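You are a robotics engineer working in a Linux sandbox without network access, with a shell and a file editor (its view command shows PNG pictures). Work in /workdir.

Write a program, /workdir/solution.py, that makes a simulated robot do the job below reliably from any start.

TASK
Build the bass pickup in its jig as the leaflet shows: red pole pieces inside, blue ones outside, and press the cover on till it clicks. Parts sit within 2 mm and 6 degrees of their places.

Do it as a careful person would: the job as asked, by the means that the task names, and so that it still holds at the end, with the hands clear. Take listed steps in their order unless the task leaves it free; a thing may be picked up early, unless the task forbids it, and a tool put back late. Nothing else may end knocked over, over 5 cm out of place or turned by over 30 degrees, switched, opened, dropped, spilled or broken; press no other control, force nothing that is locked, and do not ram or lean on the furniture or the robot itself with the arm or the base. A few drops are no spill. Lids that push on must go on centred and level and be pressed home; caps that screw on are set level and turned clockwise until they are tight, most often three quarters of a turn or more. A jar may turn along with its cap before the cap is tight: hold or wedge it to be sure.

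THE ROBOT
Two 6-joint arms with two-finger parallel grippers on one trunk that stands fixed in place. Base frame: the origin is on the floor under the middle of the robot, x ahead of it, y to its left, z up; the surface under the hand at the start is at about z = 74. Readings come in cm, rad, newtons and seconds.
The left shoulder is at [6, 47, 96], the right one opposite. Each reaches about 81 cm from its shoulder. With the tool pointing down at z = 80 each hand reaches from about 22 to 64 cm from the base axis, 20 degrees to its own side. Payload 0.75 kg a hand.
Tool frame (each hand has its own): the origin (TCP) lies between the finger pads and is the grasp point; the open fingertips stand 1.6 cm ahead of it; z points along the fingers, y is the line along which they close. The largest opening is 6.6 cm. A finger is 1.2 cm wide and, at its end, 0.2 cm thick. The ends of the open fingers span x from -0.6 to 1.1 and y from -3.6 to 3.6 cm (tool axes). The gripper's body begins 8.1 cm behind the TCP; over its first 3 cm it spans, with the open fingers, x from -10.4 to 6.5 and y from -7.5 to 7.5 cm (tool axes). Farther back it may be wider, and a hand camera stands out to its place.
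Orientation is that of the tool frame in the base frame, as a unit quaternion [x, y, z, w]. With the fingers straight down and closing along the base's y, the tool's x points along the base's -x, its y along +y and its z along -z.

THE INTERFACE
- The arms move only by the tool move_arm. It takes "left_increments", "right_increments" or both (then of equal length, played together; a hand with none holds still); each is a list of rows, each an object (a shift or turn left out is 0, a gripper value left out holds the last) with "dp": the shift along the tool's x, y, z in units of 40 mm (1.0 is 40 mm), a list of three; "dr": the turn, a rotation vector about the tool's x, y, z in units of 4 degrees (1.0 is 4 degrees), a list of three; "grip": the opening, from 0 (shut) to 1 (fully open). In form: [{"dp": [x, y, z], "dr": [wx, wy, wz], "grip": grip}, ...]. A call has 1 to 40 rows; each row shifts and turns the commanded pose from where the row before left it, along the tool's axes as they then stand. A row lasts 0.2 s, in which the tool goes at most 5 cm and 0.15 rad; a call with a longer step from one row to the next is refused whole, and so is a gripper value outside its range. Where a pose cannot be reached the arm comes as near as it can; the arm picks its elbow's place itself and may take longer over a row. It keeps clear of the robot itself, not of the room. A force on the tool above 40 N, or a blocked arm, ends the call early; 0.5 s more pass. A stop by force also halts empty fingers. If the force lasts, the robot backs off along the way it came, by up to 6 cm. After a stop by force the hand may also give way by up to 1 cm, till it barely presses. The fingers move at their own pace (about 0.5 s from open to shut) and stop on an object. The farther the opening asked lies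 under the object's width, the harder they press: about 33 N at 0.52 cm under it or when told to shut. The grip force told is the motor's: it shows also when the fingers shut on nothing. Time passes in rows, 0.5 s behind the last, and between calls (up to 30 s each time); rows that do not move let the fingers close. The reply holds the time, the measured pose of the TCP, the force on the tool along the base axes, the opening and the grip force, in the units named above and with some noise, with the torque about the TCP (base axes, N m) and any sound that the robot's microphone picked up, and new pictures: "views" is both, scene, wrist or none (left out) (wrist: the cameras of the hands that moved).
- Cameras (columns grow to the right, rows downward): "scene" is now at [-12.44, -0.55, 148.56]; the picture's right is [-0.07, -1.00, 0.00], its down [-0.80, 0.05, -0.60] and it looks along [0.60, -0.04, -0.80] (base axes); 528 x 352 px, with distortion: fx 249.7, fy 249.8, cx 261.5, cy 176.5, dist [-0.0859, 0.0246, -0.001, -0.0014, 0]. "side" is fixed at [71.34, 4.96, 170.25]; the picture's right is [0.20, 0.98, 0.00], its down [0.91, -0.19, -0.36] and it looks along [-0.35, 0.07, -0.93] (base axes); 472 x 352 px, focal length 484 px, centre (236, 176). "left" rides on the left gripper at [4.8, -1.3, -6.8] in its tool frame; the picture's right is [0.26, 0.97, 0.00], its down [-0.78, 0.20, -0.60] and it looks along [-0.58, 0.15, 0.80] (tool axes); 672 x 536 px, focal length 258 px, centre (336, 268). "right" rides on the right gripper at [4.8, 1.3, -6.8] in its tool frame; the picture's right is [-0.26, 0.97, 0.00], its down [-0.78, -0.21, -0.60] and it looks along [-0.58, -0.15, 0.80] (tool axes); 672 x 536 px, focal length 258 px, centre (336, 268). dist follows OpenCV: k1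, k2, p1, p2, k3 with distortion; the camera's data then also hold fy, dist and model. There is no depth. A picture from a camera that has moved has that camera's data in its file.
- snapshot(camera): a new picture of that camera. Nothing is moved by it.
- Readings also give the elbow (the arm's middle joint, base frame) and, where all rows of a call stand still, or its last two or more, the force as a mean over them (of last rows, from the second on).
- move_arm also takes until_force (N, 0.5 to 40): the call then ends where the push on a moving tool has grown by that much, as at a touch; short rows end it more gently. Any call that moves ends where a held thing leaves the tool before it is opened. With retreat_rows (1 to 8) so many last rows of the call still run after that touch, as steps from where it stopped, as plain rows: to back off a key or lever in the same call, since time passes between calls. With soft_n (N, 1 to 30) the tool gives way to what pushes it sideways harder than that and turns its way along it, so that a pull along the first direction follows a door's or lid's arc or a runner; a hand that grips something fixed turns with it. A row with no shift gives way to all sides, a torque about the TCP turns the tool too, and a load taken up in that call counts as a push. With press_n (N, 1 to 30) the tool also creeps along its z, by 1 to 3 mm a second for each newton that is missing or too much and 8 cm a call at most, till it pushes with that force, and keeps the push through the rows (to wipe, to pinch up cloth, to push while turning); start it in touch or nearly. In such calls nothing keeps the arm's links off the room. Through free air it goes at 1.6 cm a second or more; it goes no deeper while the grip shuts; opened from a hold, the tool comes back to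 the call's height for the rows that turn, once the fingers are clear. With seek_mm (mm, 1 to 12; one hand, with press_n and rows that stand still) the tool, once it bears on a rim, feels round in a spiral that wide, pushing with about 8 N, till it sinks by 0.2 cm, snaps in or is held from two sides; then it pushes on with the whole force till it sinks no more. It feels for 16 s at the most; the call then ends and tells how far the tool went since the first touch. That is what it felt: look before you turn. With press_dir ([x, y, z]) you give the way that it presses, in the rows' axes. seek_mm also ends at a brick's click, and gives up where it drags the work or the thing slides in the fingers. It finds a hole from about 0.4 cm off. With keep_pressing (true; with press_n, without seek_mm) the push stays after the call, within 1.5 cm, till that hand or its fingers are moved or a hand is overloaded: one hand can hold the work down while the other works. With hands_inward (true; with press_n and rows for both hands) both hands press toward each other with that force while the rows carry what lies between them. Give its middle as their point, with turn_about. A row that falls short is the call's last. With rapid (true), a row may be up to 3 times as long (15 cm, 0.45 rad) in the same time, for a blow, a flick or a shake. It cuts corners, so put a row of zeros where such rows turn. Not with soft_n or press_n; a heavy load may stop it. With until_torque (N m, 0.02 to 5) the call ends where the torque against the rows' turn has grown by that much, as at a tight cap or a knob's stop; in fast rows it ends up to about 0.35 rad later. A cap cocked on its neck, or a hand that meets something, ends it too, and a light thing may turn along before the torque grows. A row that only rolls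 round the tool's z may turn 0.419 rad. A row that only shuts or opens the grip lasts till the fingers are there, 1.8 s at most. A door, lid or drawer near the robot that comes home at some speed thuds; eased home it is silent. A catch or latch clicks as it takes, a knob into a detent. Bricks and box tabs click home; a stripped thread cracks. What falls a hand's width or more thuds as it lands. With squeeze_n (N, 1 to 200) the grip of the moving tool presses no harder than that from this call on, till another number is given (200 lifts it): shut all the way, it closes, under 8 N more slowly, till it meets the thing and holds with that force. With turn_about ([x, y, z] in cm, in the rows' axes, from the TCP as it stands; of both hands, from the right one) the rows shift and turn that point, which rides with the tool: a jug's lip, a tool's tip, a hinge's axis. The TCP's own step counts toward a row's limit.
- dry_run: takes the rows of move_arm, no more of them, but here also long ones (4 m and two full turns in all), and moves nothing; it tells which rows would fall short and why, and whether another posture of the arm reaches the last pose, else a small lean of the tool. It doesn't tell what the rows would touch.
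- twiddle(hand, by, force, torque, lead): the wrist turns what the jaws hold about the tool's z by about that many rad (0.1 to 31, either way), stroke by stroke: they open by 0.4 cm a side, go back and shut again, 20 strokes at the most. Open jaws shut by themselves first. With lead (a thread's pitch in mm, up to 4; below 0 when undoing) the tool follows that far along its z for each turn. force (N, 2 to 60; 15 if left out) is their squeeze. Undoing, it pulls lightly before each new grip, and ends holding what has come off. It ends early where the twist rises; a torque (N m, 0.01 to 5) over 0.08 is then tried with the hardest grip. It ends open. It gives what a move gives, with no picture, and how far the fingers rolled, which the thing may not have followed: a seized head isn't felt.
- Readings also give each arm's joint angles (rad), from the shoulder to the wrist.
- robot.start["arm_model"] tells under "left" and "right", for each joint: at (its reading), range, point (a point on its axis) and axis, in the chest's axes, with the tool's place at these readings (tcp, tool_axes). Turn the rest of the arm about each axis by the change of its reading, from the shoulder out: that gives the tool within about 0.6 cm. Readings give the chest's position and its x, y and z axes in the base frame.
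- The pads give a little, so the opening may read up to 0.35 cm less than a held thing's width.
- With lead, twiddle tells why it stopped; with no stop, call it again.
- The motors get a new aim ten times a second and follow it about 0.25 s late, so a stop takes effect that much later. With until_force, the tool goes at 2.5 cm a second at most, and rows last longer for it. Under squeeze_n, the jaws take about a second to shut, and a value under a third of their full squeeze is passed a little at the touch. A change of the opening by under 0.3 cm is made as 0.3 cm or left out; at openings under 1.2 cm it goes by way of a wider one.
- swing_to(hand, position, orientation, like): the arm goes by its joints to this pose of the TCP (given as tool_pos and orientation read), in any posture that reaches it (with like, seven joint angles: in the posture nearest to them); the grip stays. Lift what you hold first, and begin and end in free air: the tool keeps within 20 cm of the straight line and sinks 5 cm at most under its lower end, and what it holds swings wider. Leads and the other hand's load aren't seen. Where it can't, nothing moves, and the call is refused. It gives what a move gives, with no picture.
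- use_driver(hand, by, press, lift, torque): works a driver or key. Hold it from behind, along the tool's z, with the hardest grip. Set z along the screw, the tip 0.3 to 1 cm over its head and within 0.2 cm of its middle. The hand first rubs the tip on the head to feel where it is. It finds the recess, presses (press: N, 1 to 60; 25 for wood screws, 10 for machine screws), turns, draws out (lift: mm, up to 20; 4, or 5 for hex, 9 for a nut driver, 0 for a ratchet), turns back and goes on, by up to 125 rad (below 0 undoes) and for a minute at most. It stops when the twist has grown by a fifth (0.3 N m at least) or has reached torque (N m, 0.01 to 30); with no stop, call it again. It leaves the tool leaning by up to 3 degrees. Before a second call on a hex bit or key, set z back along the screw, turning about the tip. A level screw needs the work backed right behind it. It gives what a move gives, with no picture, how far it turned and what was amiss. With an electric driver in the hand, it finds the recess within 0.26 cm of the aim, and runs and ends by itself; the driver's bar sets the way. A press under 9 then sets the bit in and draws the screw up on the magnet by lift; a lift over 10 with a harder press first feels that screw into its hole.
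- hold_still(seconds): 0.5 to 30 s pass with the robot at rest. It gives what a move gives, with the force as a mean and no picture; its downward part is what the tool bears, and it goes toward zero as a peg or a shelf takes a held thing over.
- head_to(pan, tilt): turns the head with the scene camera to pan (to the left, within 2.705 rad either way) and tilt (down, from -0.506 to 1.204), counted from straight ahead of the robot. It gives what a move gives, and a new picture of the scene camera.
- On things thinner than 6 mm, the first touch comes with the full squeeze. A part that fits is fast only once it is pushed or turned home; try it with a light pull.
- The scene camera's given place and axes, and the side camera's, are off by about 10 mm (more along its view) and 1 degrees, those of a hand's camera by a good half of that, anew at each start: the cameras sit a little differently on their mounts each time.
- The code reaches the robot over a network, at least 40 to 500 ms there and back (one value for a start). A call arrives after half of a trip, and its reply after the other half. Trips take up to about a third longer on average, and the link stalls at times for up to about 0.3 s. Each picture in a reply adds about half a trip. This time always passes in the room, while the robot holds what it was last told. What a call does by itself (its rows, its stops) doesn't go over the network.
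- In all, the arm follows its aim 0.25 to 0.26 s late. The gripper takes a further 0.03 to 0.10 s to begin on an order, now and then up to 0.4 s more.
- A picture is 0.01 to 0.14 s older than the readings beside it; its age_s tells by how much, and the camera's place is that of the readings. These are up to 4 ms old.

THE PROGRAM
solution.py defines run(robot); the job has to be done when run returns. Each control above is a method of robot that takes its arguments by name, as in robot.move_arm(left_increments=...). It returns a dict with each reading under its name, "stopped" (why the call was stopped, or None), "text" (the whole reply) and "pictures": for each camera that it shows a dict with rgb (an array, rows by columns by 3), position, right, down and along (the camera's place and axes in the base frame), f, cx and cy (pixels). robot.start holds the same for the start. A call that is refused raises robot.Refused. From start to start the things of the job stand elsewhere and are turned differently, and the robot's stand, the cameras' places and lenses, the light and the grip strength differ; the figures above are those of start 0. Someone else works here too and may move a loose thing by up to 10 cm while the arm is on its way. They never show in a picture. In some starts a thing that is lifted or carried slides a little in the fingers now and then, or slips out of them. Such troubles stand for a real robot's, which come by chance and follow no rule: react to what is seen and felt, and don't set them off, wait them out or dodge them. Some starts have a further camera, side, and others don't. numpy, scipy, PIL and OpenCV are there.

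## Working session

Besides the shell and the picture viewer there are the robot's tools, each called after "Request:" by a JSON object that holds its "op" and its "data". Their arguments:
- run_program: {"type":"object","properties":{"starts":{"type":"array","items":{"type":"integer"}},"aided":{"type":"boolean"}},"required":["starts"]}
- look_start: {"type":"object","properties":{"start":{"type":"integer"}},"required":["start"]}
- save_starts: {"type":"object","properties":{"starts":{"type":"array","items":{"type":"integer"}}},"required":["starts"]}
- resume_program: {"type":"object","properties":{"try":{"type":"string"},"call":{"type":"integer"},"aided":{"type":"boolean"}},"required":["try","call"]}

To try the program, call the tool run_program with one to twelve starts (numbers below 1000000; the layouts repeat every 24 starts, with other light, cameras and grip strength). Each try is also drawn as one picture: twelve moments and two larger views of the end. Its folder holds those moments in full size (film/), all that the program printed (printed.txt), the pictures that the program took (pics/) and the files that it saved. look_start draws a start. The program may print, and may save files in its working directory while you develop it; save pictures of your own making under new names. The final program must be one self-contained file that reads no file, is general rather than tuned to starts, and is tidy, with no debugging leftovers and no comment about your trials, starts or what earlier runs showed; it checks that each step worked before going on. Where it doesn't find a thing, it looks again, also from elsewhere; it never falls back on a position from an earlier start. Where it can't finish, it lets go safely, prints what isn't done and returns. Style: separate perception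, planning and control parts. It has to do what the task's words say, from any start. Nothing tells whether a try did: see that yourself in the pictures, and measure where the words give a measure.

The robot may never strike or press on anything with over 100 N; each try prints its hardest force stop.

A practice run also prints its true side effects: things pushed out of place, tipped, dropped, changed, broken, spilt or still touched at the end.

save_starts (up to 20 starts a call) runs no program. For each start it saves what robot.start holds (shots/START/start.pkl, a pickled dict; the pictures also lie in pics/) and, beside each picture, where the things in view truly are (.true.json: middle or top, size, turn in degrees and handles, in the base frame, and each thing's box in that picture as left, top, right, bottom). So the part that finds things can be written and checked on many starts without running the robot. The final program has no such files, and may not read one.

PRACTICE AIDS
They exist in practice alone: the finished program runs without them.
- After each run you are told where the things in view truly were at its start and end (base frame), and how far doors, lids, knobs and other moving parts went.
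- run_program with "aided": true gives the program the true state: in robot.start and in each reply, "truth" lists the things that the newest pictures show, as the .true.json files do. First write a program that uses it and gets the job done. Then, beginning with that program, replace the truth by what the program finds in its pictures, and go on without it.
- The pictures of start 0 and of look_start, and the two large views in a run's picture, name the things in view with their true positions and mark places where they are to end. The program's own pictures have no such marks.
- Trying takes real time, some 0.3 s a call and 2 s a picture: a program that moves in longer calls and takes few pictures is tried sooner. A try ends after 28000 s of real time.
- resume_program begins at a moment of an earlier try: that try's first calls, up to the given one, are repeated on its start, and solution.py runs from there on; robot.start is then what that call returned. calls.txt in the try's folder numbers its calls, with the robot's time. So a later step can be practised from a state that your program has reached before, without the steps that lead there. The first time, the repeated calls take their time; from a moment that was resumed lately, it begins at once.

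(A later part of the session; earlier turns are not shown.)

```bash
cd /workdir && cat src/b_models.py src/c_fitting.py && cat devload.py mont.py tab.py
```

```text
# ======================================================================================
# What the things look like
# ======================================================================================

TABLE_Z = 74.0
PLATE_TOP = 1.7                     # above the table
HOLE_X = (-2.85, -0.95, 0.95, 2.85)
ROW_Y = 1.13                        # each coil's distance from the middle of the plate
PIN_X, PIN_HEIGHT = 1.9, 0.9

# Weights that turn a colour into one signed channel; ANY takes every change of colour.
ANY, YELLOW, RED, BLUE = (0, 0, 0), (0.5, 0.5, -1), (1, -0.5, -0.5), (-0.7, -0.3, 1)


class Solid:
    """A convex body."""

    def __init__(self, corners, planes=None):
        self.corners = np.asarray(corners, float)
        if planes is None:
            planes = np.unique(ConvexHull(self.corners).equations.round(6), axis=0)
        self.planes = planes

    @classmethod
    def box(cls, x, y, z):
        return cls(list(itertools.product(x, y, z)))

    def moved(self, T):
        normals = self.planes[:, :3] @ T[:3, :3].T
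        return Solid(apply(T, self.corners),
                     np.c_[normals, self.planes[:, 3] - normals @ T[:3, 3]])

    def distance(self, points):
        """Signed distance, a little short near corners."""
        return (points @ self.planes[:, :3].T + self.planes[:, 3]).max(axis=-1)

    def hides(self, eye, points, margin):
        """Which lines of sight pass through the body, grown by margin."""
        start = self.planes[:, :3] @ eye + self.planes[:, 3] - margin
        slope = (points - eye) @ self.planes[:, :3].T
        t = -start / np.where(abs(slope) < 1e-9, 1e-9, slope)
        enter = np.where(slope < 0, t, 0).max(axis=1)
        leave = np.where(slope >= 0, t, 1).min(axis=1)
        return enter < leave


@dataclass
class Edges:
    """Points on visible edges, the edges' directions, the way out of the face, a colour."""
    points: np.ndarray
    tangents: np.ndarray
    outward: np.ndarray
    colour: np.ndarray
    group: np.ndarray

    @classmethod
    def of(cls, points, tangents, outward, colour=ANY, group=0):
        rows = [np.broadcast_to(np.asarray(a, float), np.shape(points))
                for a in (points, tangents, outward, colour)]
        return cls(*rows, np.full(len(points), group))

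    @classmethod
    def level(cls, curve, z, colour=ANY, group=0):
        points, normals = curve
        return cls.of(points + z * UP, np.cross(UP, normals), normals, colour, group)

    @classmethod
    def line(cls, a, b, outward, colour=ANY, group=0, step=0.1):
        a, b = np.asarray(a, float), np.asarray(b, float)
        count = max(1, round(norm(b - a) / step))
        points = a + (b - a) * (np.arange(count)[:, None] + 0.5) / count
        return cls.of(points, unit(b - a), outward, colour, group)

    def __add__(self, other):
        return Edges(*(np.concatenate([a, b])
                       for a, b in zip(vars(self).values(), vars(other).values())))

    def __getitem__(self, keep):
        return Edges(*(a[keep] for a in vars(self).values()))

    def moved(self, T):
        R = T[:3, :3].T
        return Edges(apply(T, self.points), self.tangents @ R, self.outward @ R, self.colour,
                     self.group)

    def facing(self, eye):
        return np.sum((eye - self.points) * self.outward, axis=1) > 0


def circle(radius, count, x=0.0, y=0.0):
    angles = (np.arange(count) + 0.5) * 2 * np.pi / count
    normals = np.c_[np.cos(angles), np.sin(angles), np.zeros(count)]
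    return normals * radius + (x, y, 0), normals


def rounded_box(length, width, radius, count):
    """Evenly spaced points, with normals, round a rectangle with rounded corners."""
    a, b = length / 2 - radius, width / 2 - radius
    arc = np.pi / 2 * radius
    s = (np.arange(count // 4) + 0.5) / (count // 4) * (b + arc + a)
    angle = np.clip((s - b) / radius, 0, np.pi / 2)
    normals = np.c_[np.cos(angle), np.sin(angle), 0 * s]
    points = np.c_[a - np.maximum(s - b - arc, 0), np.minimum(s, b), 0 * s] + radius * normals
    mirrors = [(sx, sy, 1) for sx in (1, -1) for sy in (1, -1)]
    return np.vstack([points * m for m in mirrors]), np.vstack([normals * m for m in mirrors])


OUTLINE, HOLES, FOOT = 0, 1, 2      # groups of edges


class Slab:
    """A flat part with holes. Its origin is the middle of its foot, x is its long axis."""

    def __init__(self, length, width, height, corner, holes=(), colour=ANY, foot=True):
        self.length, self.width, self.height, self.foot = length, width, height, foot
        self.rim = rounded_box(length, width, corner, 160)
        self.top = Edges.level(self.rim, height, colour, OUTLINE)
        for x, y, radius in holes:
            ring = circle(radius, 20 if radius > 0.3 else 8, x, y)
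            self.top += Edges.level(ring, height, ANY, HOLES)
        rim = self.rim[0][np.r_[True, np.any(np.diff(self.rim[1], axis=0) != 0, axis=1)]]
        self.solid = Solid(np.vstack([rim, rim + height * UP]))

    def edges(self, eye):
        if not self.foot:
            return self.top
        foot = Edges.level(self.rim, 0.0, ANY, FOOT)[::2]
        return self.top + foot[np.sum(unit(eye - foot.points) * foot.outward, axis=1) > 0.2]


class Rod:
    """A pole piece: a steel cylinder, painted from a band upward. Its origin is its foot."""

    def __init__(self, height, band, colour, radius=0.45):
        self.height, self.band, self.colour, self.radius = height, band, colour, radius
        self.length = self.width = 2 * radius
        self.ring = circle(radius, 36)
        rim = self.ring[0][::3]
        self.solid = Solid(np.vstack([rim, rim + height * UP]))

    def edges(self, eye):
        top = Edges.level(self.ring, self.height, self.colour, OUTLINE)
        band = Edges.level(self.ring, self.band, self.colour, OUTLINE)
        foot = Edges.level(self.ring, 0.0, ANY, FOOT)
        near = top.facing(eye)
        top.outward = unit(top.outward + UP)
        band.outward = unit(band.outward - UP)
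        edges = top[~near if eye[2] > self.height else near] + band[near] + foot[near]
        reach = norm(eye[:2])
        if reach > 1.5 * self.radius:
            for side in (1, -1):
                normal = rot_z(np.arctan2(eye[1], eye[0])
                               + side * np.arccos(self.radius / reach))[:, 0]
                low, mid, high = (normal * self.radius + z * UP
                                  for z in (0.05, self.band, self.height - 0.05))
                edges += Edges.line(mid, high, normal, self.colour, OUTLINE, 0.08)
                edges += Edges.line(low, mid, normal, ANY, FOOT, 0.12)
        return edges


PLATE = Slab(9.6, 5.4, 0.0001, 0.4, colour=YELLOW, foot=False)
COIL = Slab(8.4, 2.16, 1.3, 1.08,
            [(x, 0, 0.475) for x in HOLE_X] + [(x, 0, 0.16) for x in (-PIN_X, PIN_X)])
COVER = Slab(8.9, 4.9, 1.75, 0.5, [(x, y, 0.525) for x in HOLE_X for y in (-ROW_Y, ROW_Y)])
SHAPES = {"black coil": COIL, "cream coil": COIL, "cover": COVER,
          "red pole": Rod(2.1, 1.15, RED), "blue pole": Rod(1.9, 1.0, BLUE)}

# The hand, in tool axes. A finger is given by sections (z, least x, greatest x, thickness).
FULL_OPENING = 6.6
FINGER_SECTIONS = ((1.65, -0.18, 0.88, 0.2), (-1.8, -1.9, 1.5, 1.9), (-3.2, -2.8, 2.75, 2.45),
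                   (-6.9, -2.4, 2.4, 2.45))


def finger_piece(lower, upper, side):
    return Solid([(x, side * t, z) for z, x0, x1, thickness in (lower, upper)
                  for x in (x0, x1) for t in (0, thickness)])


FINGER_PIECES = [(side, finger_piece(lower, upper, side)) for side in (1, -1)
                 for lower, upper in zip(FINGER_SECTIONS, FINGER_SECTIONS[1:])]
HAND_BODY = [Solid.box((-2.4, 3.2), (-7.6, 7.6), (-9.4, -6.8)),
             Solid.box((-3.8, 2.4), (-3.2, 3.2), (-23.0, -9.0)),
             Solid([(x, y, z) for x, z in ((5.9, -6.6), (6.7, -7.9), (5.1, -9.1), (4.4, -7.2))
                    for y in (-2.5, 2.5)]),
             Solid([(x, y, z) for x, z in ((-10.3, -8.7), (-11.4, -11), (-7.4, -13.2), (-3.8, -11))
                    for y in (-2.6, 2.6)])]


def finger_solids(opening):
    return [piece.moved(shift(y=side * opening / 2)) for side, piece in FINGER_PIECES]


# ======================================================================================
# Perception: fitting models to pictures
# ======================================================================================


class View:
    """One picture, the pose of its camera, and the bodies that stand before the lens."""

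    def __init__(self, picture):
        self.f = picture["f"]
        self.centre = np.array([picture["cx"], picture["cy"]]) - 0.5
        rgb = picture["rgb"]
        if picture.get("dist") is not None:
            K = np.array([[self.f, 0, self.centre[0]], [0, self.f, self.centre[1]], [0, 0, 1]])
            rgb = cv2.undistort(rgb, K, np.asarray(picture["dist"], float))
        self.rgb = rgb.astype(np.float32)
        self.size = np.array(rgb.shape[1::-1])
        axes = np.transpose([picture["right"], picture["down"], picture["along"]])
        self.T = pose(Rotation.from_matrix(axes).as_matrix(), picture["position"])
        self.screens = []
        fine = cv2.cvtColor(self.rgb - cv2.GaussianBlur(self.rgb, (0, 0), 1.5), cv2.COLOR_RGB2GRAY)
        self.grain = max(0.7, 1.5 * float(np.median(abs(fine[::3, ::3]))))

    @property
    def eye(self):
        return self.T[:3, 3]

    def project(self, points):
        local = (np.asarray(points) - self.eye) @ self.T[:3, :3]
        return local[..., :2] / np.maximum(local[..., 2:], 1e-3) * self.f + self.centre

    def rays(self, pixels):
        flat = (np.asarray(pixels, float) - self.centre) / self.f
        return np.concatenate([flat, np.ones_like(flat[..., :1])], -1) @ self.T[:3, :3].T

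    def at_height(self, pixels, z):
        rays = self.rays(pixels)
        return self.eye + rays * (z - self.eye[2]) / np.minimum(rays[..., 2:], -1e-3)

    def sees(self, points, screens=(), margin=0.08):
        pixels = self.project(points)
        seen = np.all((pixels > 3) & (pixels < self.size - 4), axis=1)
        for solid in itertools.chain(self.screens, screens):
            seen &= ~solid.hides(self.eye, points, margin)
        return seen

    def silhouette(self, solids, grow=0):
        """Pixels covered by the solids."""
        mask = np.zeros(self.rgb.shape[:2], np.uint8)
        for solid in solids:
            corners = solid.corners
            depth = (corners - self.eye) @ self.T[:3, 2] - 0.3
            cuts = [corners[i] + (corners[j] - corners[i]) * depth[i] / (depth[i] - depth[j])
                    for i in np.flatnonzero(depth > 0) for j in np.flatnonzero(depth <= 0)]
            points = np.array(list(corners[depth > 0]) + cuts)
            if len(points) >= 3:
                hull = cv2.convexHull(np.clip(self.project(points), -2e4, 2e4).astype(np.int32))
                cv2.fillConvexPoly(mask, hull, 1)
        return cv2.dilate(mask, np.ones((2 * grow + 1,) * 2, np.uint8)) > 0


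def sample(image, pixels):
    flat = pixels.reshape(-1, 2).astype(np.float32)
    grid = np.zeros((len(flat) // 1000 + 1, 1000, 2), np.float32)
    grid.reshape(-1, 2)[:len(flat)] = flat
    values = cv2.remap(image, grid, None, cv2.INTER_CUBIC, borderMode=cv2.BORDER_REPLICATE)
    return values.reshape((-1,) + image.shape[2:])[:len(flat)].reshape(
        pixels.shape[:-1] + image.shape[2:])


def in_picture(view, edges):
    """The edges' pixels and their outward normals there."""
    pixels = view.project(edges.points)
    along = unit(view.project(edges.points + 0.01 * edges.tangents) - pixels)
    normals = along[:, ::-1] * (1, -1)
    out = view.project(edges.points + 0.01 * edges.outward) - pixels
    return pixels, normals * np.where(np.sum(normals * out, axis=1) < 0, -1, 1)[:, None]


def contrast(inner, outer, colour):
    """The step from inner to outer, in each edge's own channel."""
    step = inner - outer
    return np.where(colour.any(axis=-1), np.sum(step * colour, axis=-1), norm(step, axis=-1) / 1.7)


def search_edges(view, edges, reach):
    """Looks across each edge for the nearest clear step: pixels, normals and trust."""
    pixels, normals = in_picture(view, edges)
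    offsets = np.arange(-reach - 1.25, reach + 1.3, 0.25)
    lines = pixels[:, None] + offsets[:, None] * normals[:, None]
    along = (normals[:, ::-1] * (1, -1))[:, None]
    profile = sum(sample(view.rgb, lines + k * along) for k in (-0.9, 0, 0.9)) / 3
    steps = contrast(profile[:, :-8], profile[:, 8:], edges.colour[:, None])
    before, here, after = steps[:, :-2], steps[:, 1:-1], steps[:, 2:]
    offsets = offsets[5:-5]
    clear = np.maximum(here - 2.0 * view.grain, 0) * (here >= before) * (here > after)
    best = np.argmax(np.sqrt(clear) * np.exp(-(offsets / reach) ** 2), axis=1)
    a, b, c, clear = (v[np.arange(len(best)), best] for v in (before, here, after, clear))
    found = offsets[best] + 0.125 * np.clip((a - c) / np.minimum(a - 2 * b + c, -1e-6), -1, 1)
    return pixels + found[:, None] * normals, normals, clear / (clear + 2.5 * view.grain)


@dataclass
class Fit:
    T: np.ndarray
    x: np.ndarray = None
    information: np.ndarray = None      # what the pictures tell about x
    matched: np.ndarray = field(default_factory=lambda: np.zeros(3))    # by group of edges
    shown: np.ndarray = field(default_factory=lambda: np.zeros(3))

    def support(self, *groups):
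        """The share of the visible edges that were found where the model has them."""
        groups = list(groups or (OUTLINE, HOLES, FOOT))
        return self.matched[groups].sum() / max(self.shown[groups].sum(), 12)


def fit_model(views, shape, place, spread, reaches=(6, 4, 3, 2, 2), screens=(), x=None):
    """Finds the x for which the shape, posed at place(x), lies on the pictures' edges.

    spread is how far each element of x is expected to be from zero.
    """
    spread = np.asarray(spread, float)
    x = np.zeros(len(spread)) if x is None else np.array(x, float)
    for reach in reaches:
        T, found = place(x), []
        for view in views:
            edges = shape.edges(apply(inv(T), view.eye))
            edges = edges[view.sees(apply(T, edges.points), screens)]
            if len(edges.points):
                found.append((view, edges, *search_edges(view, edges.moved(T), reach)))
        if not found:
            return Fit(T, x, np.zeros((len(x), len(x))))

        def misses(x):
            T = place(x)
            return np.concatenate([np.sum((view.project(apply(T, edges.points)) - pixels) * normals,
                                          axis=1) for view, edges, pixels, normals, _ in found])

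        trust = np.concatenate([item[4] for item in found])
        miss, J = jacobian(misses, x)
        step = np.zeros(len(x))
        for scale in np.array([0.6, 0.3, 0.2, 0.2]) * reach:
            weight = trust / (1 + ((miss + J @ step) / scale) ** 2) ** 2 / 0.5 ** 2
            information = J.T @ (J * weight[:, None])
            step = -np.linalg.solve(information + np.diag(spread ** -2),
                                    J.T @ (weight * miss) + x / spread ** 2)
        x = x + step
    groups = np.concatenate([item[1].group for item in found])
    matched = np.minimum(1.5 * trust, 1) * np.exp(-(misses(x) / 1.0) ** 4)
    return Fit(place(x), x, information, np.bincount(groups, matched, 3),
               np.bincount(groups, None, 3).astype(float))


def turned_about(T, point, x):
    """T, turned by x[3:] about a point and shifted by x[:3], all in the outer frame."""
    return pose(None, point) @ twist(x) @ pose(None, -np.asarray(point)) @ T


def fit_free(views, shape, T, shifts, turns, **options):
    """Fits all six freedoms, along and about the base axes, with these spreads."""
    middle = apply(T, shape.height * UP)
    return fit_model(views, shape, lambda x: turned_about(T, middle, x), np.r_[shifts, turns],
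                     **options)

import pickle,sys,glob,time
for _f in sorted(glob.glob('/workdir/src/[a-z]_*.py')): exec(compile(open(_f).read(),_f,'exec'))
np.set_printoptions(precision=2,suppress=True,linewidth=200,floatmode='fixed',sign=' ')
from mont import mont
def bgr(p): return np.ascontiguousarray(np.clip(p['rgb'] if isinstance(p,dict) else p.rgb,0,255).astype(np.uint8)[...,::-1])
def gam(i,g=0.55): return (255*(i/255.)**g).astype(np.uint8)
def view3(h,pic,opening=6.6,_c={}):
    if not _c: _c['st']=pickle.load(open('shots/3/start.pkl','rb'));_c['cal']=pickle.load(open('cal3.pkl','rb'))
    K=Chain(_c['st'],h);M0,dq,M=_c['cal'][h];v=View(pic)
    v.tool=K.forward(K.inverse(v.T@inv(M0))+dq);v.T=v.tool@M;v.M=M;v.screens=[s.moved(v.tool) for s in finger_solids(opening)];return v
def rect(v,T,xr,yr,ppc):
    X,Y=np.meshgrid(np.arange(xr[0]*ppc,xr[1]*ppc)/ppc,np.arange(yr[0]*ppc,yr[1]*ppc)/ppc)
    uv=v.project(apply(T,np.stack([X,Y,0*X],-1))).astype(np.float32)
    return np.ascontiguousarray(np.clip(cv2.remap(v.rgb,uv[...,0],uv[...,1],cv2.INTER_CUBIC),0,255).astype(np.uint8)[...,::-1])
def grid(im,xr,yr,ppc,step=1,col=(0,255,0)):
    o=im.copy()
    for x in np.arange(np.ceil(xr[0]),xr[1],step): cv2.line(o,(int((x-xr[0])*ppc),0),(int((x-xr[0])*ppc),9999),col if x else (0,0,255));cv2.putText(o,'%g'%x,(int((x-xr[0])*ppc)+2,12),0,.4,col)
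    for y in np.arange(np.ceil(yr[0]),yr[1],step): cv2.line(o,(0,int((y-yr[0])*ppc)),(9999,int((y-yr[0])*ppc)),col if y else (0,0,255));cv2.putText(o,'%g'%y,(2,int((y-yr[0])*ppc)-2),0,.4,col)
    return cv2.addWeighted(im,.55,o,.45,0)
def overlay(v,items,size=330,pad=12,g=.7,text='',screens=()):
    """crop round the first item; draws model edge points of all (shape,T)"""
    U=[]
    for sh,T in items:
        e=sh.edges(apply(inv(T),v.eye));P=apply(T,e.points);U.append((v.project(P),v.sees(P,screens)))
    u=np.clip(U[0][0],0,v.size);c=(u.min(0)+u.max(0))/2;s=size/(np.ptp(u,axis=0).max()+2*pad)
    A=np.array([[s,0,size/2-s*c[0]],[0,s,size/2-s*c[1]]]);im=gam(cv2.warpAffine(bgr(v),A,(size,size),flags=cv2.INTER_CUBIC),g)
    for k,(u,ok) in enumerate(U):
        for p in (u[ok]-c)*s+size/2: cv2.circle(im,(int(p[0]*16),int(p[1]*16)),14,[(0,255,0),(255,255,0),(255,0,255)][min(k,2)],-1,cv2.LINE_AA,4)
    cv2.putText(im,text,(3,14),0,.45,(0,255,255));return im
def dims(views,make,d0,T,free=(0,1,2,5),iters=6):
    """joint fit of shape dimensions and pose; each view may shift a little"""
    d=np.array(d0,float);n=len(d);x=np.zeros(6);sh=np.zeros((len(views),3))
    for reach in (4,3,2,2,2,2)[:iters]:
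        F=[]
        for k,v in enumerate(views):
            Tk=shift(*sh[k])@T@twist(x);eye=apply(inv(Tk),v.eye);e=make(d).edges(eye);ok=v.sees(apply(Tk,e.points))
            if ok.sum()>10: F.append((k,v,eye,ok,len(ok),*search_edges(v,e[ok].moved(Tk),reach)))
        def res(z):
            S=make(z[:n]);xx=np.zeros(6);xx[list(free)]=z[n:n+len(free)];s=z[n+len(free):].reshape(-1,3);o=[]
            for k,v,eye,ok,m,px,nr,w in F:
                P=S.edges(eye).points
                o.append(np.sum((v.project(apply(shift(*s[k])@T@twist(xx),P[ok]))-px)*nr,1)*np.sqrt(w) if len(P)==m else np.zeros(ok.sum()))
            return np.concatenate(o+[s.ravel()/0.02,(z[:n]-d0)/0.5])
        z0=np.r_[d,x[list(free)],sh.ravel()];r,J=jacobian(res,z0);st=np.zeros(len(z0))
        for i in range(6):
            w=1/(1+((r+J@st)/(0.2*reach))**2)**2;w[-sh.size-n:]=1;st=-np.linalg.solve(J.T@(J*w[:,None])+1e-6*np.eye(len(z0)),J.T@(w*r))
        z=z0+st;d=z[:n];x[list(free)]=z[n:n+len(free)];sh=z[n+len(free):].reshape(-1,3)
    return d,T@twist(x),sh
import sys,cv2,numpy as np
def mont(files,out,cols=2,scale=1.0,crop=None):
    ims=[]
    for f in files:
        i=cv2.imread(f) if isinstance(f,str) else f
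        if crop: i=i[crop[1]:crop[3],crop[0]:crop[2]]
        if scale!=1: i=cv2.resize(i,None,fx=scale,fy=scale,interpolation=cv2.INTER_CUBIC if scale>1 else cv2.INTER_AREA)
        i=i.copy()
        if isinstance(f,str): cv2.putText(i,f.split('/')[-1][:-4],(3,14),0,0.5,(0,255,0),1)
        ims.append(i)
    h=max(i.shape[0] for i in ims);w=max(i.shape[1] for i in ims)
    rows=-(-len(ims)//cols)
    M=np.zeros((rows*h,cols*w,3),np.uint8)
    for k,i in enumerate(ims): M[k//cols*h:k//cols*h+i.shape[0],k%cols*w:k%cols*w+i.shape[1]]=i
    cv2.imwrite(out,M)
if __name__=='__main__':
    d=sys.argv[1];cols=int(sys.argv[2]);scale=float(sys.argv[3]);crop=eval(sys.argv[4])
    mont([f'{d}/pics/{n}.png' for n in sys.argv[5:]],'pics/a.png',cols,scale,crop)
import json,glob,pickle
for s in range(24):
    T={}
    for f in glob.glob(f'shots/{s}/pics/*.true.json'):
        for t in json.load(open(f))['things']:
            T[(t['name'],tuple(t['centre']))]=t
    d=pickle.load(open(f'shots/{s}/start.pkl','rb'))
    print('==',s,list(d['pictures']),d['left_tool_pos'],d['right_tool_pos'],d['chest position'],d['head pan, tilt'])
    by={}
    for (n,c),t in sorted(T.items()):
        by.setdefault(n,[]).append((c,t['yaw'],t['tilt']) if 'pole' not in n else c[:2]+((t['tilt'],) if t['tilt'] else ()))
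    for n,v in by.items(): print('  ',n,v, [t['size'] for (m,c),t in T.items() if m==n][0])
```

```bash
cd /workdir && cat solution.py dev1.py vis0.py; python3 tab.py | cut -c1-260 | head -60
```

```text
import itertools
from dataclasses import dataclass, field

import cv2
import numpy as np
from scipy.optimize import least_squares
from scipy.spatial import ConvexHull
from scipy.spatial.transform import Rotation

# ======================================================================================
# Geometry (cm, rad; poses are 4 x 4 matrices)
# ======================================================================================

UP = np.array([0.0, 0.0, 1.0])
DEG = np.pi / 180
inv, norm = np.linalg.inv, np.linalg.norm


def pose(rotation=None, position=(0, 0, 0)):
    T = np.eye(4)
    if rotation is not None:
        T[:3, :3] = rotation
    T[:3, 3] = position
    return T


def shift(x=0.0, y=0.0, z=0.0):
    return pose(None, (x, y, z))


def rot_y(angle):
    c, s = np.cos(angle), np.sin(angle)
    return np.array([[c, 0, s], [0, 1, 0], [-s, 0, c]])


def rot_z(angle):
    c, s = np.cos(angle), np.sin(angle)
    return np.array([[c, -s, 0], [s, c, 0], [0, 0, 1]])


def twist(x):
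    """The pose with shift x[:3] and rotation vector x[3:]."""
    return pose(cv2.Rodrigues(np.array(x[3:6], float))[0], x[:3])


def untwist(T):
    R = T[:3, :3]
    axis = np.array([R[2, 1] - R[1, 2], R[0, 2] - R[2, 0], R[1, 0] - R[0, 1]]) / 2
    sine, cosine = norm(axis), (np.trace(R) - 1) / 2
    if cosine < -0.9:
        return np.r_[T[:3, 3], Rotation.from_matrix(R).as_rotvec()]
    return np.r_[T[:3, 3], axis * (np.arctan2(sine, cosine) / sine if sine > 1e-12 else 1.0)]


def apply(T, points):
    return np.asarray(points) @ T[:3, :3].T + T[:3, 3]


def unit(v):
    return v / np.maximum(norm(v, axis=-1, keepdims=True), 1e-9)


def wrap(angle):
    return (angle + np.pi) % (2 * np.pi) - np.pi


def yaw_of(T):
    return np.arctan2(T[1, 0], T[0, 0])


def tilt_of(T):
    return np.arccos(np.clip(T[2, 2], -1, 1))


def hand_axes(heading, lean):
    """Fingers down, closing axis level, tips swung by lean toward heading.

    With a positive lean the hand camera is underneath, with a negative one on top.
    """
    return rot_z(heading) @ rot_y(np.pi - lean)


def jacobian(function, x, step=1e-5):
    base = function(x)
    return base, np.array([(function(x + step * e) - base) / step for e in np.eye(len(x))]).T


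class Chain:
    """Closed-form kinematics of one arm: waist, shoulder, elbow, roll, pitch, roll."""

    def __init__(self, start, side):
        model = start["arm_model"][side]
        chest = pose(Rotation.from_matrix(np.transpose(start["chest axes"])).as_matrix(),
                     start["chest position"])
        points, tcp = apply(chest, model["point"]), apply(chest, model["tcp"])
        self.shoulder, elbow, wrist = points[1], points[3], points[5]
        self.upper, self.fore = norm(elbow - self.shoulder), norm(wrist - elbow)
        self.hand = norm(tcp - wrist)
        self.crank = np.arccos((elbow - self.shoulder)[2] / self.upper) - model["at"][1]
        ranges = np.array(model["range"])[[0, 1, 3, 4, 5, 6]]
        self.low, self.high = ranges[:, 0] + 0.08, ranges[:, 1] - 0.08
        axes = Rotation.from_matrix(np.transpose(model["tool_axes"])).as_matrix()
        self.at_start = chest @ pose(axes, model["tcp"])

    def joints_at(self, q):
        """Elbow, wrist centre and tool pose."""
        out = np.array([np.cos(q[0]), np.sin(q[0]), 0.0])
        a, b = q[1] + self.crank, q[1] + q[2]
        elbow = self.shoulder + self.upper * (np.sin(a) * out + np.cos(a) * UP)
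        wrist = elbow + self.fore * (np.sin(b) * out + np.cos(b) * UP)
        R = rot_z(q[0]) @ rot_y(b) @ rot_z(q[3]) @ rot_y(q[4]) @ rot_z(q[5])
        return elbow, wrist, pose(R, wrist + self.hand * R[:, 2])

    def forward(self, q):
        return self.joints_at(q)[2]

    def span(self, T):
        """Distance from the shoulder to the wrist centre."""
        return norm(T[:3, 3] - self.hand * T[:3, 2] - self.shoulder)

    def inverse(self, T):
        """Elbow-up joint angles; beyond reach, those of the stretched arm."""
        d = T[:3, 3] - self.hand * T[:3, 2] - self.shoulder
        cosine = (d @ d - self.upper ** 2 - self.fore ** 2) / (2 * self.upper * self.fore)
        bend = np.arccos(np.clip(cosine, -1, 1))
        a = np.arctan2(norm(d[:2]), d[2]) - np.arctan2(self.fore * np.sin(bend),
                                                       self.upper + self.fore * np.cos(bend))
        waist = np.arctan2(d[1], d[0])
        W = (rot_z(waist) @ rot_y(a + bend)).T @ T[:3, :3]
        return np.array([waist, a - self.crank, bend + self.crank, np.arctan2(W[1, 2], W[0, 2]),
                         np.arccos(np.clip(W[2, 2], -1, 1)), np.arctan2(W[2, 1], -W[2, 0])])

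    def gravity_levers(self, q):
        """Relative gravity load on the shoulder and the elbow."""
        fore = np.sin(q[1] + q[2])
        return 0.6 * np.sin(q[1] + self.crank) + 0.4 * fore, fore

import pickle
LOG=[]
class DevArm:
    def __init__(s,robot,h):
        s.robot=robot;s.h=h;s.K=Chain(robot.start,h);s.T=s.K.at_start.copy();s.q=s.K.inverse(s.T)
    def go(s,p,hd,lean,grip=None,views='none',still=2,tag='',**kw):
        T=pose(hand_axes(hd*DEG,lean*DEG),p);q=s.K.inverse(T)
        if s.K.span(T)>60 or abs(q[5])>3: print('skip',tag,p,hd,lean,s.K.span(T),q);return
        n=max(1,int(np.ceil(max(norm(T[:3,3]-s.T[:3,3])/3,abs(q-s.q)[:5].sum()/0.1+abs(q-s.q)[5]/0.13))))
        rows=[]
        for i in range(n):
            N=s.K.forward(s.q+(q-s.q)*(i+1)/n);d=untwist(inv(s.T)@N);s.T=N
            rows.append({'dp':(d[:3]/4).tolist(),'dr':(d[3:]/DEG/4).tolist(),**({} if grip is None else {'grip':grip})})
        rows+=[{'dp':[0,0,0]}]*still
        while len(rows)>40:
            s.robot.move_arm(**{s.h+'_increments':rows[:30]});rows=rows[30:]
        r=s.robot.move_arm(**{s.h+'_increments':rows},views=views,**kw)
        s.q=q
        if r['stopped']: print(tag,r['stopped'])
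        LOG.append((tag,s.h,q,r));return r
def run(robot):
    L,R=DevArm(robot,'left'),DevArm(robot,'right')
    R.go([30,-35,100],45,0)
    # fingers at several openings, above the bare table
    L.go([32,38,86],-20,-25)
    R.go([30,-38,86],20,-25)
    for g in(1,.8,.6,.45,.3,.15,0,1):
        L.go([32,38,86],-20,-25,grip=g,views='wrist',tag='finger',still=4)
        R.go([30,-38,86],20,-25,grip=g,views='wrist',tag='finger',still=4)
    # one hand seen by the other
    L.go([40,14,92],0,0);R.go([40,-10,100],90,50)
    for hd in(0,-45,-90,-135,-180,90):
        if hd==90:L.go([40,14,92],0,0)
        L.go([40,14,92],hd,0);LOG.append(('other','right',R.q,robot.snapshot(camera='right')))
    L.go([40,22,92],-45,0)
    for name,(x,y) in dict(cream=(44.7,-16.5),cover=(40,-31),black=(61.7,-23.7)).items():
        R.go([x-3,y-2,90],35,10)
        for hd,ln,z in((30,15,80),(30,40,80),(100,20,80),(160,-25,80),(160,-25,84),(-30,20,80),(-100,-30,79.5)):
            if hd==-30: R.go([x-3,y-2,86],35,10)
            R.go([x-(2 if name=='black' else 0),y-1,z],hd,ln,views='wrist',tag=name)
        R.go([x-3,y-2,90],35,10)
    R.go([30,-35,100],45,0)
    for name,(x,y) in dict(blue=(43.5,20),red=(36.4,21.7),rack=(52,16)).items():
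        L.go([x-3,y+2,90],-35,10)
        for hd,ln,z in((-35,10,80),(-35,40,80),(-100,20,80),(-160,-25,80),(30,20,80),(100,-30,80)):
            if hd==30: L.go([x-3,y+2,86],-35,10)
            L.go([x,y,z+(3 if name=='rack' else 0)],hd,ln,views='wrist',tag=name)
        L.go([x-3,y+2,90],-35,10)
    for p,hd,ln in(([45,12,98],0,25),([40,25,98],-30,20),([45,5,100],-10,30),([45,30,105],-20,0),([55,35,100],-40,0)):
        L.go(p,hd,ln,views='wrist',tag='leaflet')
    L.go([25,40,100],-30,0)
    LOG.append(('scene','scene',None,robot.head_to(pan=0,tilt=0.85)))
    pickle.dump(LOG,open('log.pkl','wb'))
import pickle
LOG=[]
class DevArm:
    def __init__(s,robot,h):
        s.robot=robot;s.h=h;s.K=Chain(robot.start,h);s.T=s.K.at_start.copy();s.q=s.K.inverse(s.T)
    def go(s,p,hd,lean,grip=None,views='none',still=2,tag='',**kw):
        T=pose(hand_axes(hd*DEG,lean*DEG),p);q=s.K.inverse(T)
        if s.K.span(T)>60 or abs(q[5])>3: print('skip',tag,p,hd,lean,s.K.span(T),q);return
        n=max(1,int(np.ceil(max(norm(T[:3,3]-s.T[:3,3])/3,abs(q-s.q)[:5].sum()/0.1+abs(q-s.q)[5]/0.13))))
        rows=[]
        for i in range(n):
            N=s.K.forward(s.q+(q-s.q)*(i+1)/n);d=untwist(inv(s.T)@N);s.T=N
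            rows.append({'dp':(d[:3]/4).tolist(),'dr':(d[3:]/DEG/4).tolist(),**({} if grip is None else {'grip':grip})})
        rows+=[{'dp':[0,0,0]}]*still
        while len(rows)>40:
            s.robot.move_arm(**{s.h+'_increments':rows[:30]});rows=rows[30:]
        r=s.robot.move_arm(**{s.h+'_increments':rows},views=views,**kw)
        s.q=q
        if r['stopped']: print(tag,r['stopped'])
        LOG.append((tag,s.h,q,r));return r
import numpy as np,cv2
from scipy.spatial.transform import Rotation as Rot
def T_of(R,p):
    T=np.eye(4);T[:3,:3]=R;T[:3,3]=p;return T
def exp6(x): return T_of(Rot.from_rotvec(x[3:]).as_matrix(),x[:3])
def log6(T): return np.r_[T[:3,3],Rot.from_matrix(T[:3,:3]).as_rotvec()]
inv=np.linalg.inv
def app(T,P): return P@T[:3,:3].T+T[:3,3]
class View:
    def __init__(s,pic):
        s.rgb=pic['rgb'].astype(np.float32);s.f=pic['f'];s.c=np.array([pic['cx'],pic['cy']])-0.5
        R=Rot.from_matrix(np.array([pic['right'],pic['down'],pic['along']]).T).as_matrix()
        s.T=T_of(R,pic['position'])
    def px(s,P): return P[...,:2]/np.maximum(P[...,2:],1e-3)*s.f+s.c
def samp(img,uv):
    sh=uv.shape[:-1];u=uv.reshape(-1,2).astype(np.float32)
    n=len(u);m=-(-n//1000)*1000;u=np.vstack([u,np.zeros((m-n,2),np.float32)]).reshape(-1,1000,2)
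    o=cv2.remap(img,u[...,0],u[...,1],cv2.INTER_CUBIC,borderMode=cv2.BORDER_REPLICATE)
    return o.reshape((m,)+img.shape[2:])[:n].reshape(sh+img.shape[2:])
def rrect(lx,ly,r,z,step=0.2,corners=True):
    P=[];N=[]
    a,b=lx/2-r,ly/2-r
    for sx,sy,a0 in((1,1,0),(-1,1,90),(-1,-1,180),(1,-1,270)):
        n=max(1,int(r*np.pi/2/step+.5))
        if corners:
            for t in np.radians(a0+(np.arange(n)+.5)/n*90):
                P.append([sx*a+r*np.cos(t),sy*b+r*np.sin(t),z]);N.append([np.cos(t),np.sin(t),0])
    for s in(1,-1):
        n=int(2*a/step)
        for t in (np.arange(n)+.5)/max(n,1)*2-1: P.append([t*a,s*ly/2,z]);N.append([0,s,0])
        n=int(2*b/step)
        for t in (np.arange(n)+.5)/max(n,1)*2-1: P.append([s*lx/2,t*b,z]);N.append([s,0,0])
    return np.array(P),np.array(N,float)
def normals(v,T,P,N):
    uv=v.px(app(T,P));t=v.px(app(T,P+0.01*np.cross([0,0,1],N)))-uv;t/=np.linalg.norm(t,axis=1)[:,None]
    n=np.c_[t[:,1],-t[:,0]];o=v.px(app(T,P+0.01*N))-uv
    return uv,n*np.sign((n*o).sum(1))[:,None]
def yellow(v): return (v.rgb[...,0]+v.rgb[...,1])/2-v.rgb[...,2]
def fit_plate(v,T,dims=(5.4,9.6,0.4),coarse=True):
    P,N=rrect(*dims,0,0.1);Y=yellow(v)
    Ys=cv2.GaussianBlur(Y/(v.rgb.max(2)+25),(0,0),1.5)
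    if coarse:
        best=None
        for rz in np.radians([-6,-3,0,3,6]):
          for sc in (0.9,0.95,1,1.05,1.1):
            T1=T@exp6(np.r_[0,0,0,0,0,rz]);T1[:3,3]*=sc
            uv,n=normals(v,T1,P[::5],N[::5])
            g=np.mgrid[-45:46:3,-45:46:3].reshape(2,-1).T
            U=uv[None]+g[:,None]
            s=np.clip(samp(Ys,U-3*n)-samp(Ys,U+3*n),0,0.5).sum(1)
            k=s.argmax()
            if best is None or s[k]>best[0]: best=(s[k],T1,g[k])
        _,T,g=best
        c=T[:3,3];u=v.px(c)+g;d=np.r_[(u-v.c)/v.f,1];d/=np.linalg.norm(d)
        T=T_of(Rot.from_rotvec(np.cross(c/np.linalg.norm(c),d)).as_matrix(),[0,0,0])@T
    for L in(8,6,4,3,2,2):
        uv,n=normals(v,T,P,N);t=np.c_[-n[:,1],n[:,0]]
        s=np.arange(-L-1,L+1.01,0.25)
        U=uv[:,None]+s[None,:,None]*n[:,None]
        pr=(samp(Y,U)+samp(Y,U+t[:,None])+samp(Y,U-t[:,None]))/3
        g=pr[:,:-6]-pr[:,6:];sg=s[3:-3]
        k=np.clip(g.argmax(1),1,g.shape[1]-2);i=np.arange(len(k))
        a,b,c=g[i,k-1],g[i,k],g[i,k+1]
        d=sg[k]+0.25*np.clip((a-c)/(2*(a-2*b+c)-1e-6),-1,1)
        out=samp(v.rgb.max(2),uv+n*(d+4)[:,None])
        ok=(b>8)&(out>48)&(uv>4).all(1)&(uv<[668,532]).all(1)
        tgt=uv+n*d[:,None]
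        for it in range(4):
            f=lambda x:((v.px(app(T@exp6(x),P))-tgt)*n).sum(1)
            r=f(np.zeros(6));J=np.array([(f(e*1e-4)-r)/1e-4 for e in np.eye(6)]).T
            w=ok/(1+(r/(0.15*L))**2)
            H=J.T@(J*w[:,None])
            T=T@exp6(-np.linalg.solve(H+np.diag([1,1,1,100,100,100])*0.1,J.T@(w*r)))
    inl=ok&(abs(r)<0.7)
    return T,dict(P=P,N=N,tgt=tgt,n=n,inl=inl,rms=np.sqrt((r[inl]**2).mean()),cov=inv(H+1e-6*np.eye(6))*0.3**2*4,frac=inl.mean())
== 0 ['scene', 'right', 'left', 'side'] [33.48, 11.15, 97.94] [25.95, -12.7, 108.82] [-0.0, -0.0, 95.99] [-0.068, 0.932]
   black coil [((44.7, -20.4, 74.6), -53.0, 0)] [8.4, 2.2, 1.3]
   cream coil [((40.3, -12.1, 74.6), 0.0, 0)] [8.4, 2.2, 1.3]
   pickup baseplate [((52.0, 10.0, 76.0), -90.0, 0)] [9.6, 5.4, 1.2]
   pickup cover [((54.5, -17.5, 74.9), -110.0, 0)] [8.9, 4.9, 1.8]
   pickup leaflet [((72.6, 16.3, 87.3), -91.0, 0)] [42.0, 19.3, 26.5]
   short blue pole piece [(41.1, 17.0), (49.9, 45.8), (59.4, 14.1)] [1.0, 1.0, 1.9]
   tall red pole piece [(38.1, 12.2), (41.1, 5.2), (41.4, -0.5), (47.2, -1.2)] [1.0, 1.0, 2.1]
== 1 ['scene', 'right', 'left', 'side'] [34.69, 23.23, 101.0] [33.38, -11.23, 98.52] [-0.03, 0.02, 96.0] [0.01, 0.913]
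   black coil [((42.7, 5.3, 74.6), -32.0, 0)] [8.4, 2.2, 1.3]
   cream coil [((57.0, -5.4, 74.6), -166.0, 0)] [8.4, 2.2, 1.3]
   pickup baseplate [((52.0, 10.0, 76.0), -90.0, 0)] [9.6, 5.4, 1.2]
   pickup cover [((52.4, -18.7, 74.9), -110.0, 0)] [8.9, 4.9, 1.8]
   short blue pole piece [(29.3, 10.3), (36.0, 16.2), (42.6, 42.7), (59.6, 27.6)] [1.0, 1.0, 1.9]
   tall red pole piece [(42.4, 15.2), (46.0, 26.8), (59.0, 13.8), (62.4, 14.9)] [1.0, 1.0, 2.1]
== 2 ['scene', 'right', 'left', 'side'] [36.14, 20.99, 104.83] [34.63, -6.42, 98.65] [-0.01, 0.01, 95.99] [0.117, 0.681]
   black coil [((59.8, -1.1, 74.6), -161.0, 0)] [8.4, 2.2, 1.3]
   cream coil [((49.9, -14.4, 74.6), -158.0, 0)] [8.4, 2.2, 1.3]
   pickup baseplate [((52.0, 10.0, 76.0), -90.0, 0)] [9.6, 5.4, 1.2]
   pickup cover [((55.4, -30.7, 74.9), 24.0, 0)] [8.9, 4.9, 1.8]
   short blue pole piece [(33.3, 27.9), (56.1, 25.5), (63.4, 6.5), (65.5, 15.1)] [1.0, 1.0, 1.9]
   tall red pole piece [(39.4, -4.6), (41.7, 19.2), (48.0, 38.9), (54.3, 44.2)] [1.0, 1.0, 2.1]
== 3 ['scene', 'right', 'left', 'side'] [37.56, 18.17, 99.81] [32.98, -12.51, 101.91] [-0.01, 0.02, 96.0] [-0.192, 0.808]
   black coil [((61.7, -23.7, 74.6), 93.0, 0)] [8.4, 2.2, 1.3]
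   cream coil [((44.7, -16.5, 74.6), -69.0, 0)] [8.4, 2.2, 1.3]
   pickup baseplate [((52.0, 0.0, 76.0), -90.0, 0)] [9.6, 5.4, 1.2]
   pickup cover [((40.0, -31.0, 74.9), -114.0, 0)] [8.9, 4.9, 1.8]
   pickup leaflet [((76.9, 6.2, 87.3), -99.0, 0)] [42.0, 19.3, 26.5]
   short blue pole piece [(42.9, 17.9), (44.1, 21.8), (49.2, 29.8), (60.0, 16.0)] [1.0, 1.0, 1.9]
   tall red pole piece [(36.4, 21.7), (37.0, -7.7), (44.3, 5.3), (58.3, 6.0)] [1.0, 1.0, 2.1]
== 4 ['scene', 'right', 'left', 'side'] [45.65, 36.16, 103.87] [35.14, -2.9, 98.45] [0.02, -0.02, 96.0] [0.024, 1.089]
   black coil [((53.2, -22.4, 74.6), 12.0, 0)] [8.4, 2.2, 1.3]
   cream coil [((38.1, 12.5, 74.6), 164.0, 0)] [8.4, 2.2, 1.3]
   pickup baseplate [((52.0, 5.0, 76.0), -90.0, 0)] [9.6, 5.4, 1.2]
   pickup cover [((42.3, -15.8, 74.9), -82.0, 0)] [8.9, 4.9, 1.8]
   pickup leaflet [((70.9, -3.3, 87.3), -93.0, 0)] [42.0, 19.3, 26.5]
   short blue pole piece [(36.8, 26.4), (50.7, 33.3), (54.0, 30.2), (59.9, 29.9)] [1.0, 1.0, 1.9]
   tall red pole piece [(46.6, 17.4), (49.1, -8.3), (53.4, 13.2)] [1.0, 1.0, 2.1]
== 5 ['scene', 'right', 'left', 'side'] [31.4, 16.12, 106.31] [40.15, -18.57, 98.44] [0.01, -0.0, 95.99] [-0.169, 0.99]
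   black coil [((34.0, -24.5, 74.6), 143.0, 0)] [8.4, 2.2, 1.3]
   cream coil [((44.7, -11.2, 74.6), -164.0, 0)] [8.4, 2.2, 1.3]
   pickup baseplate [((52.0, 0.0, 76.0), -90.0, 0)] [9.6, 5.4, 1.2]
   pickup cover [((53.6, -24.2, 74.9), 13.0, 0)] [8.9, 4.9, 1.8]
   pickup leaflet [((76.1, -8.9, 87.3), -91.0, 0)] [42.0, 19.3, 26.5]
   short blue pole piece [(54.4, -14.4), (58.4, 19.0), (60.1, 31.2)] [1.0, 1.0, 1.9]
   tall red pole piece [(38.3, 27.6), (48.8, 29.9), (60.0, 3.9), (66.6, 23.7)] [1.0, 1.0, 2.1]
== 6 ['scene', 'right', 'left', 'side'] [44.04, 30.57, 101.89] [33.53, -10.88, 102.91] [-0.0, -0.0, 96.0] [0.173, 0.735]
   black coil [((63.1, 27.8, 74.6), -53.0, 0)] [8.4, 2.2, 1.3]
   cream coil [((44.1, -16.1, 74.6), 15.0, 0)] [8.4, 2.2, 1.3]
   pickup baseplate [((52.0, 10.0, 76.0), -90.0, 0)] [9.6, 5.4, 1.2]
   pickup cover [((41.3, 5.3, 74.9), 152.0, 0)] [8.9, 4.9, 1.8]
   pickup leaflet [((79.8, 13.3, 87.3), -95.0, 0)] [42.0, 19.3, 26.5]
   short blue pole piece [(34.7, 14.9), (40.6, -1.9), (43.1, 16.5)] [1.0, 1.0, 1.9]
   tall red pole piece [(49.5, 35.2), (49.6, 39.0), (52.0, -1.5), (53.5, 46.1)] [1.0, 1.0, 2.1]
== 7 ['scene', 'right', 'left', 'side'] [30.13, 18.51, 108.18] [34.03, -8.92, 102.22] [-0.01, -0.01, 96.0] [0.344, 0.942]
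   black coil [((41.8, 12.1, 74.6), 48.0, 0)] [8.4, 2.2, 1.3]
   cream coil [((61.5, 12.7, 74.6), -117.0, 0)] [8.4, 2.2, 1.3]
   pickup baseplate [((52.0, 10.0, 76.0), -90.0, 0)] [9.6, 5.4, 1.2]
   pickup cover [((42.3, -18.9, 74.9), -169.0, 0)] [8.9, 4.9, 1.8]
   short blue pole piece [(42.3, 26.4), (42.8, 2.4), (43.4, 21.1), (52.9, -0.3)] [1.0, 1.0, 1.9]
```

View /workdir/start0/pics/000_scene.png

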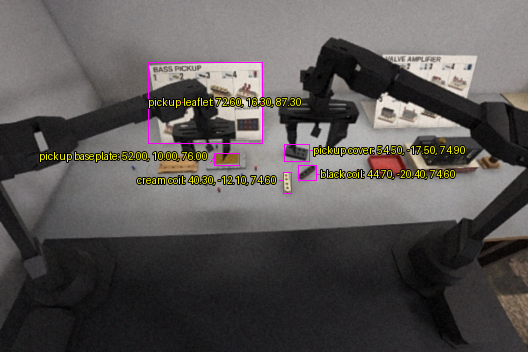

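View /workdir/start0/pics/000_left.png

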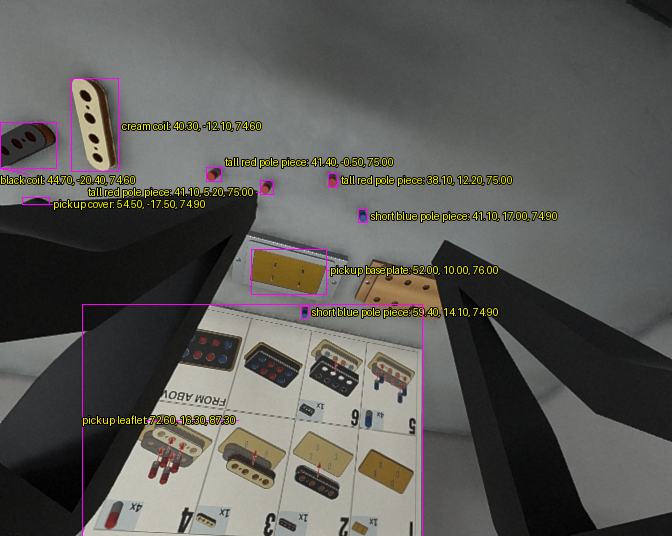

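```bash
cd /workdir && cat an.py | head -40; python3 - <<'E'
import pickle,numpy as np
d=pickle.load(open('pnp3.pkl','rb'));print(type(d),len(d));e=d[0];print([type(x) for x in e]); print([ (x if not hasattr(x,'shape') and not isinstance(x,dict) else (x.shape if hasattr(x,'shape') else list(x))) for x in e])
L=pickle.load(open('runs/005_start3/log.pkl','rb'))
import collections;print(collections.Counter((l[0],l[1]) for l in L))
print(L[5][5]['text'][:900])
E
```

```text
from devload import *
np.set_printoptions(precision=3)
L=pickle.load(open('runs/006_start3/log.pkl','rb'))
ims=[]
def V(tag): return [view3(e[1],e[3]['pictures'][e[1]]) for e in L if e[0]==tag]
coil=lambda d:Slab(d[0],d[1],d[2],d[1]/2-1e-3,[(x*d[3],0,d[4]) for x in(-1.5,-.5,.5,1.5)]+[(x*d[3],0,d[5]) for x in(-1,1)])
for tag,c,yaw in(('cream',(44.6,-16.6),-69),('black',(61.6,-23.7),93)):
    vs=V(tag);T=pose(rot_z(yaw*DEG),[*c,74])
    f=fit_free(vs,COIL,T,[.5]*3,[.01,.01,.1],reaches=(8,6,4,3,2));print(tag,f.T[:3,3],f.support(0),f.support(1),f.support(2))
    d,T,sh=dims(vs,coil,[8.4,2.16,1.3,1.9,.475,.16],f.T);print(d,T[:3,3],abs(sh).max())
    ims+=[overlay(vs[k],[(COIL,T)]) for k in(1,2)]
vs=V('cover');T=pose(rot_z(-115*DEG),[41.9,-35.9,74])
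f=fit_free(vs,COVER,T,[.5]*3,[.01,.01,.1],reaches=(12,8,6,4,3,2));print(f.T[:3,3],f.support(0),f.support(1),f.support(2))
d,T,sh=dims(vs,lambda d:Slab(d[0],d[1],d[2],d[3],[(x*d[4],y*d[5],d[6]) for x in(-1.5,-.5,.5,1.5) for y in(-1,1)]),[8.9,4.9,1.75,.5,1.9,1.13,.525],f.T);print(d,T[:3,3],abs(sh).max())
ims+=[overlay(vs[k],[(COVER,T)]) for k in(0,2)]
for tag,c,name in(('red',(36.4,21.7),'red pole'),('blue',(44.1,21.8),'blue pole'),('blue',(42.9,17.9),'blue pole')):
    vs=V(tag);S=SHAPES[name];f=fit_free(vs,S,shift(*c,74),[.5]*3,[1e-4]*3,reaches=(8,6,4,3,2));print(tag,f.T[:3,3],f.support(0),f.support(2))
    d,T,sh=dims(vs,lambda d:Rod(d[0],d[1],S.colour,d[2]),[S.height,S.band,S.radius],f.T,free=(0,1,2));print(d,T[:3,3],abs(sh).max())
    ims+=[overlay(vs[k],[(Rod(d[0],d[1],S.colour,d[2]),T)]) for k in(1,3)]
mont(ims,'pics/a.png',4)
<class 'list'> 189
[<class 'str'>, <class 'str'>, <class 'numpy.ndarray'>, <class 'numpy.ndarray'>, <class 'numpy.ndarray'>, <class 'numpy.ndarray'>, <class 'dict'>, <class 'float'>, <class 'numpy.ndarray'>]
['view', 'left', (6,), (4, 4), (4, 4), (4, 4), ['P', 'N', 'tgt', 'n', 'inl', 'rms', 'cov', 'frac'], 258.5, (6,)]
Counter({('j0', 'left'): 60, ('j1', 'left'): 54, ('view', 'left'): 48, ('j2', 'left'): 48, ('j3', 'left'): 48, ('j4', 'left'): 48, ('j5', 'left'): 48, ('view', 'right'): 48, ('', 'right'): 28, ('', 'left'): 28, ('pre', 'left'): 1})
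time_s: 10.8
left_tool_pos: [51.43, 0.56, 82.94]
left_orientation: [0.371, 0.895, -0.094, 0.229]
left_contact_force: [14.3, -13.9, -5.4]
left_mean force: [13.53, -14.02, -5.07]
left_torque: [-0.15, -0.16, -0.04]
left_gripper_width: 6.59
left_finger_force: 0.0
left_joint angles: [0.798, 0.888, 0.0, 1.018, -0.01, 0.735, 0.016]
left_elbow: [24.91, 27.59, 110.28]
right_tool_pos: [29.84, -29.94, 100.03]
right_orientation: [-0.002, 1.0, 0.002, -0.003]
right_contact_force: [5.1, 3.9, 0.1]
right_mean force: [5.21, 4.1, 1.27]
right_torque: [-0.16, 0.07, 0.0]
right_gripper_width: 6.59
right_finger_force: 0.1
right_joint angles: [0.618, -0.194, 0.0, 1.986, 0.005, 1.351, 0.611]
right_elbow: [6.1, -46.9, 126.61]
left joints allow a turn about the tool's z of: [2.967, -2.967]
chest position: [-0.01, 0.02, 96.0]
chest axes: [[1.0, 0.0, 0.0], [0.0, 1.0, 0.0], [0.0, 0.0, 1.0]]
head pan, tilt: [-0.192, 0.
```

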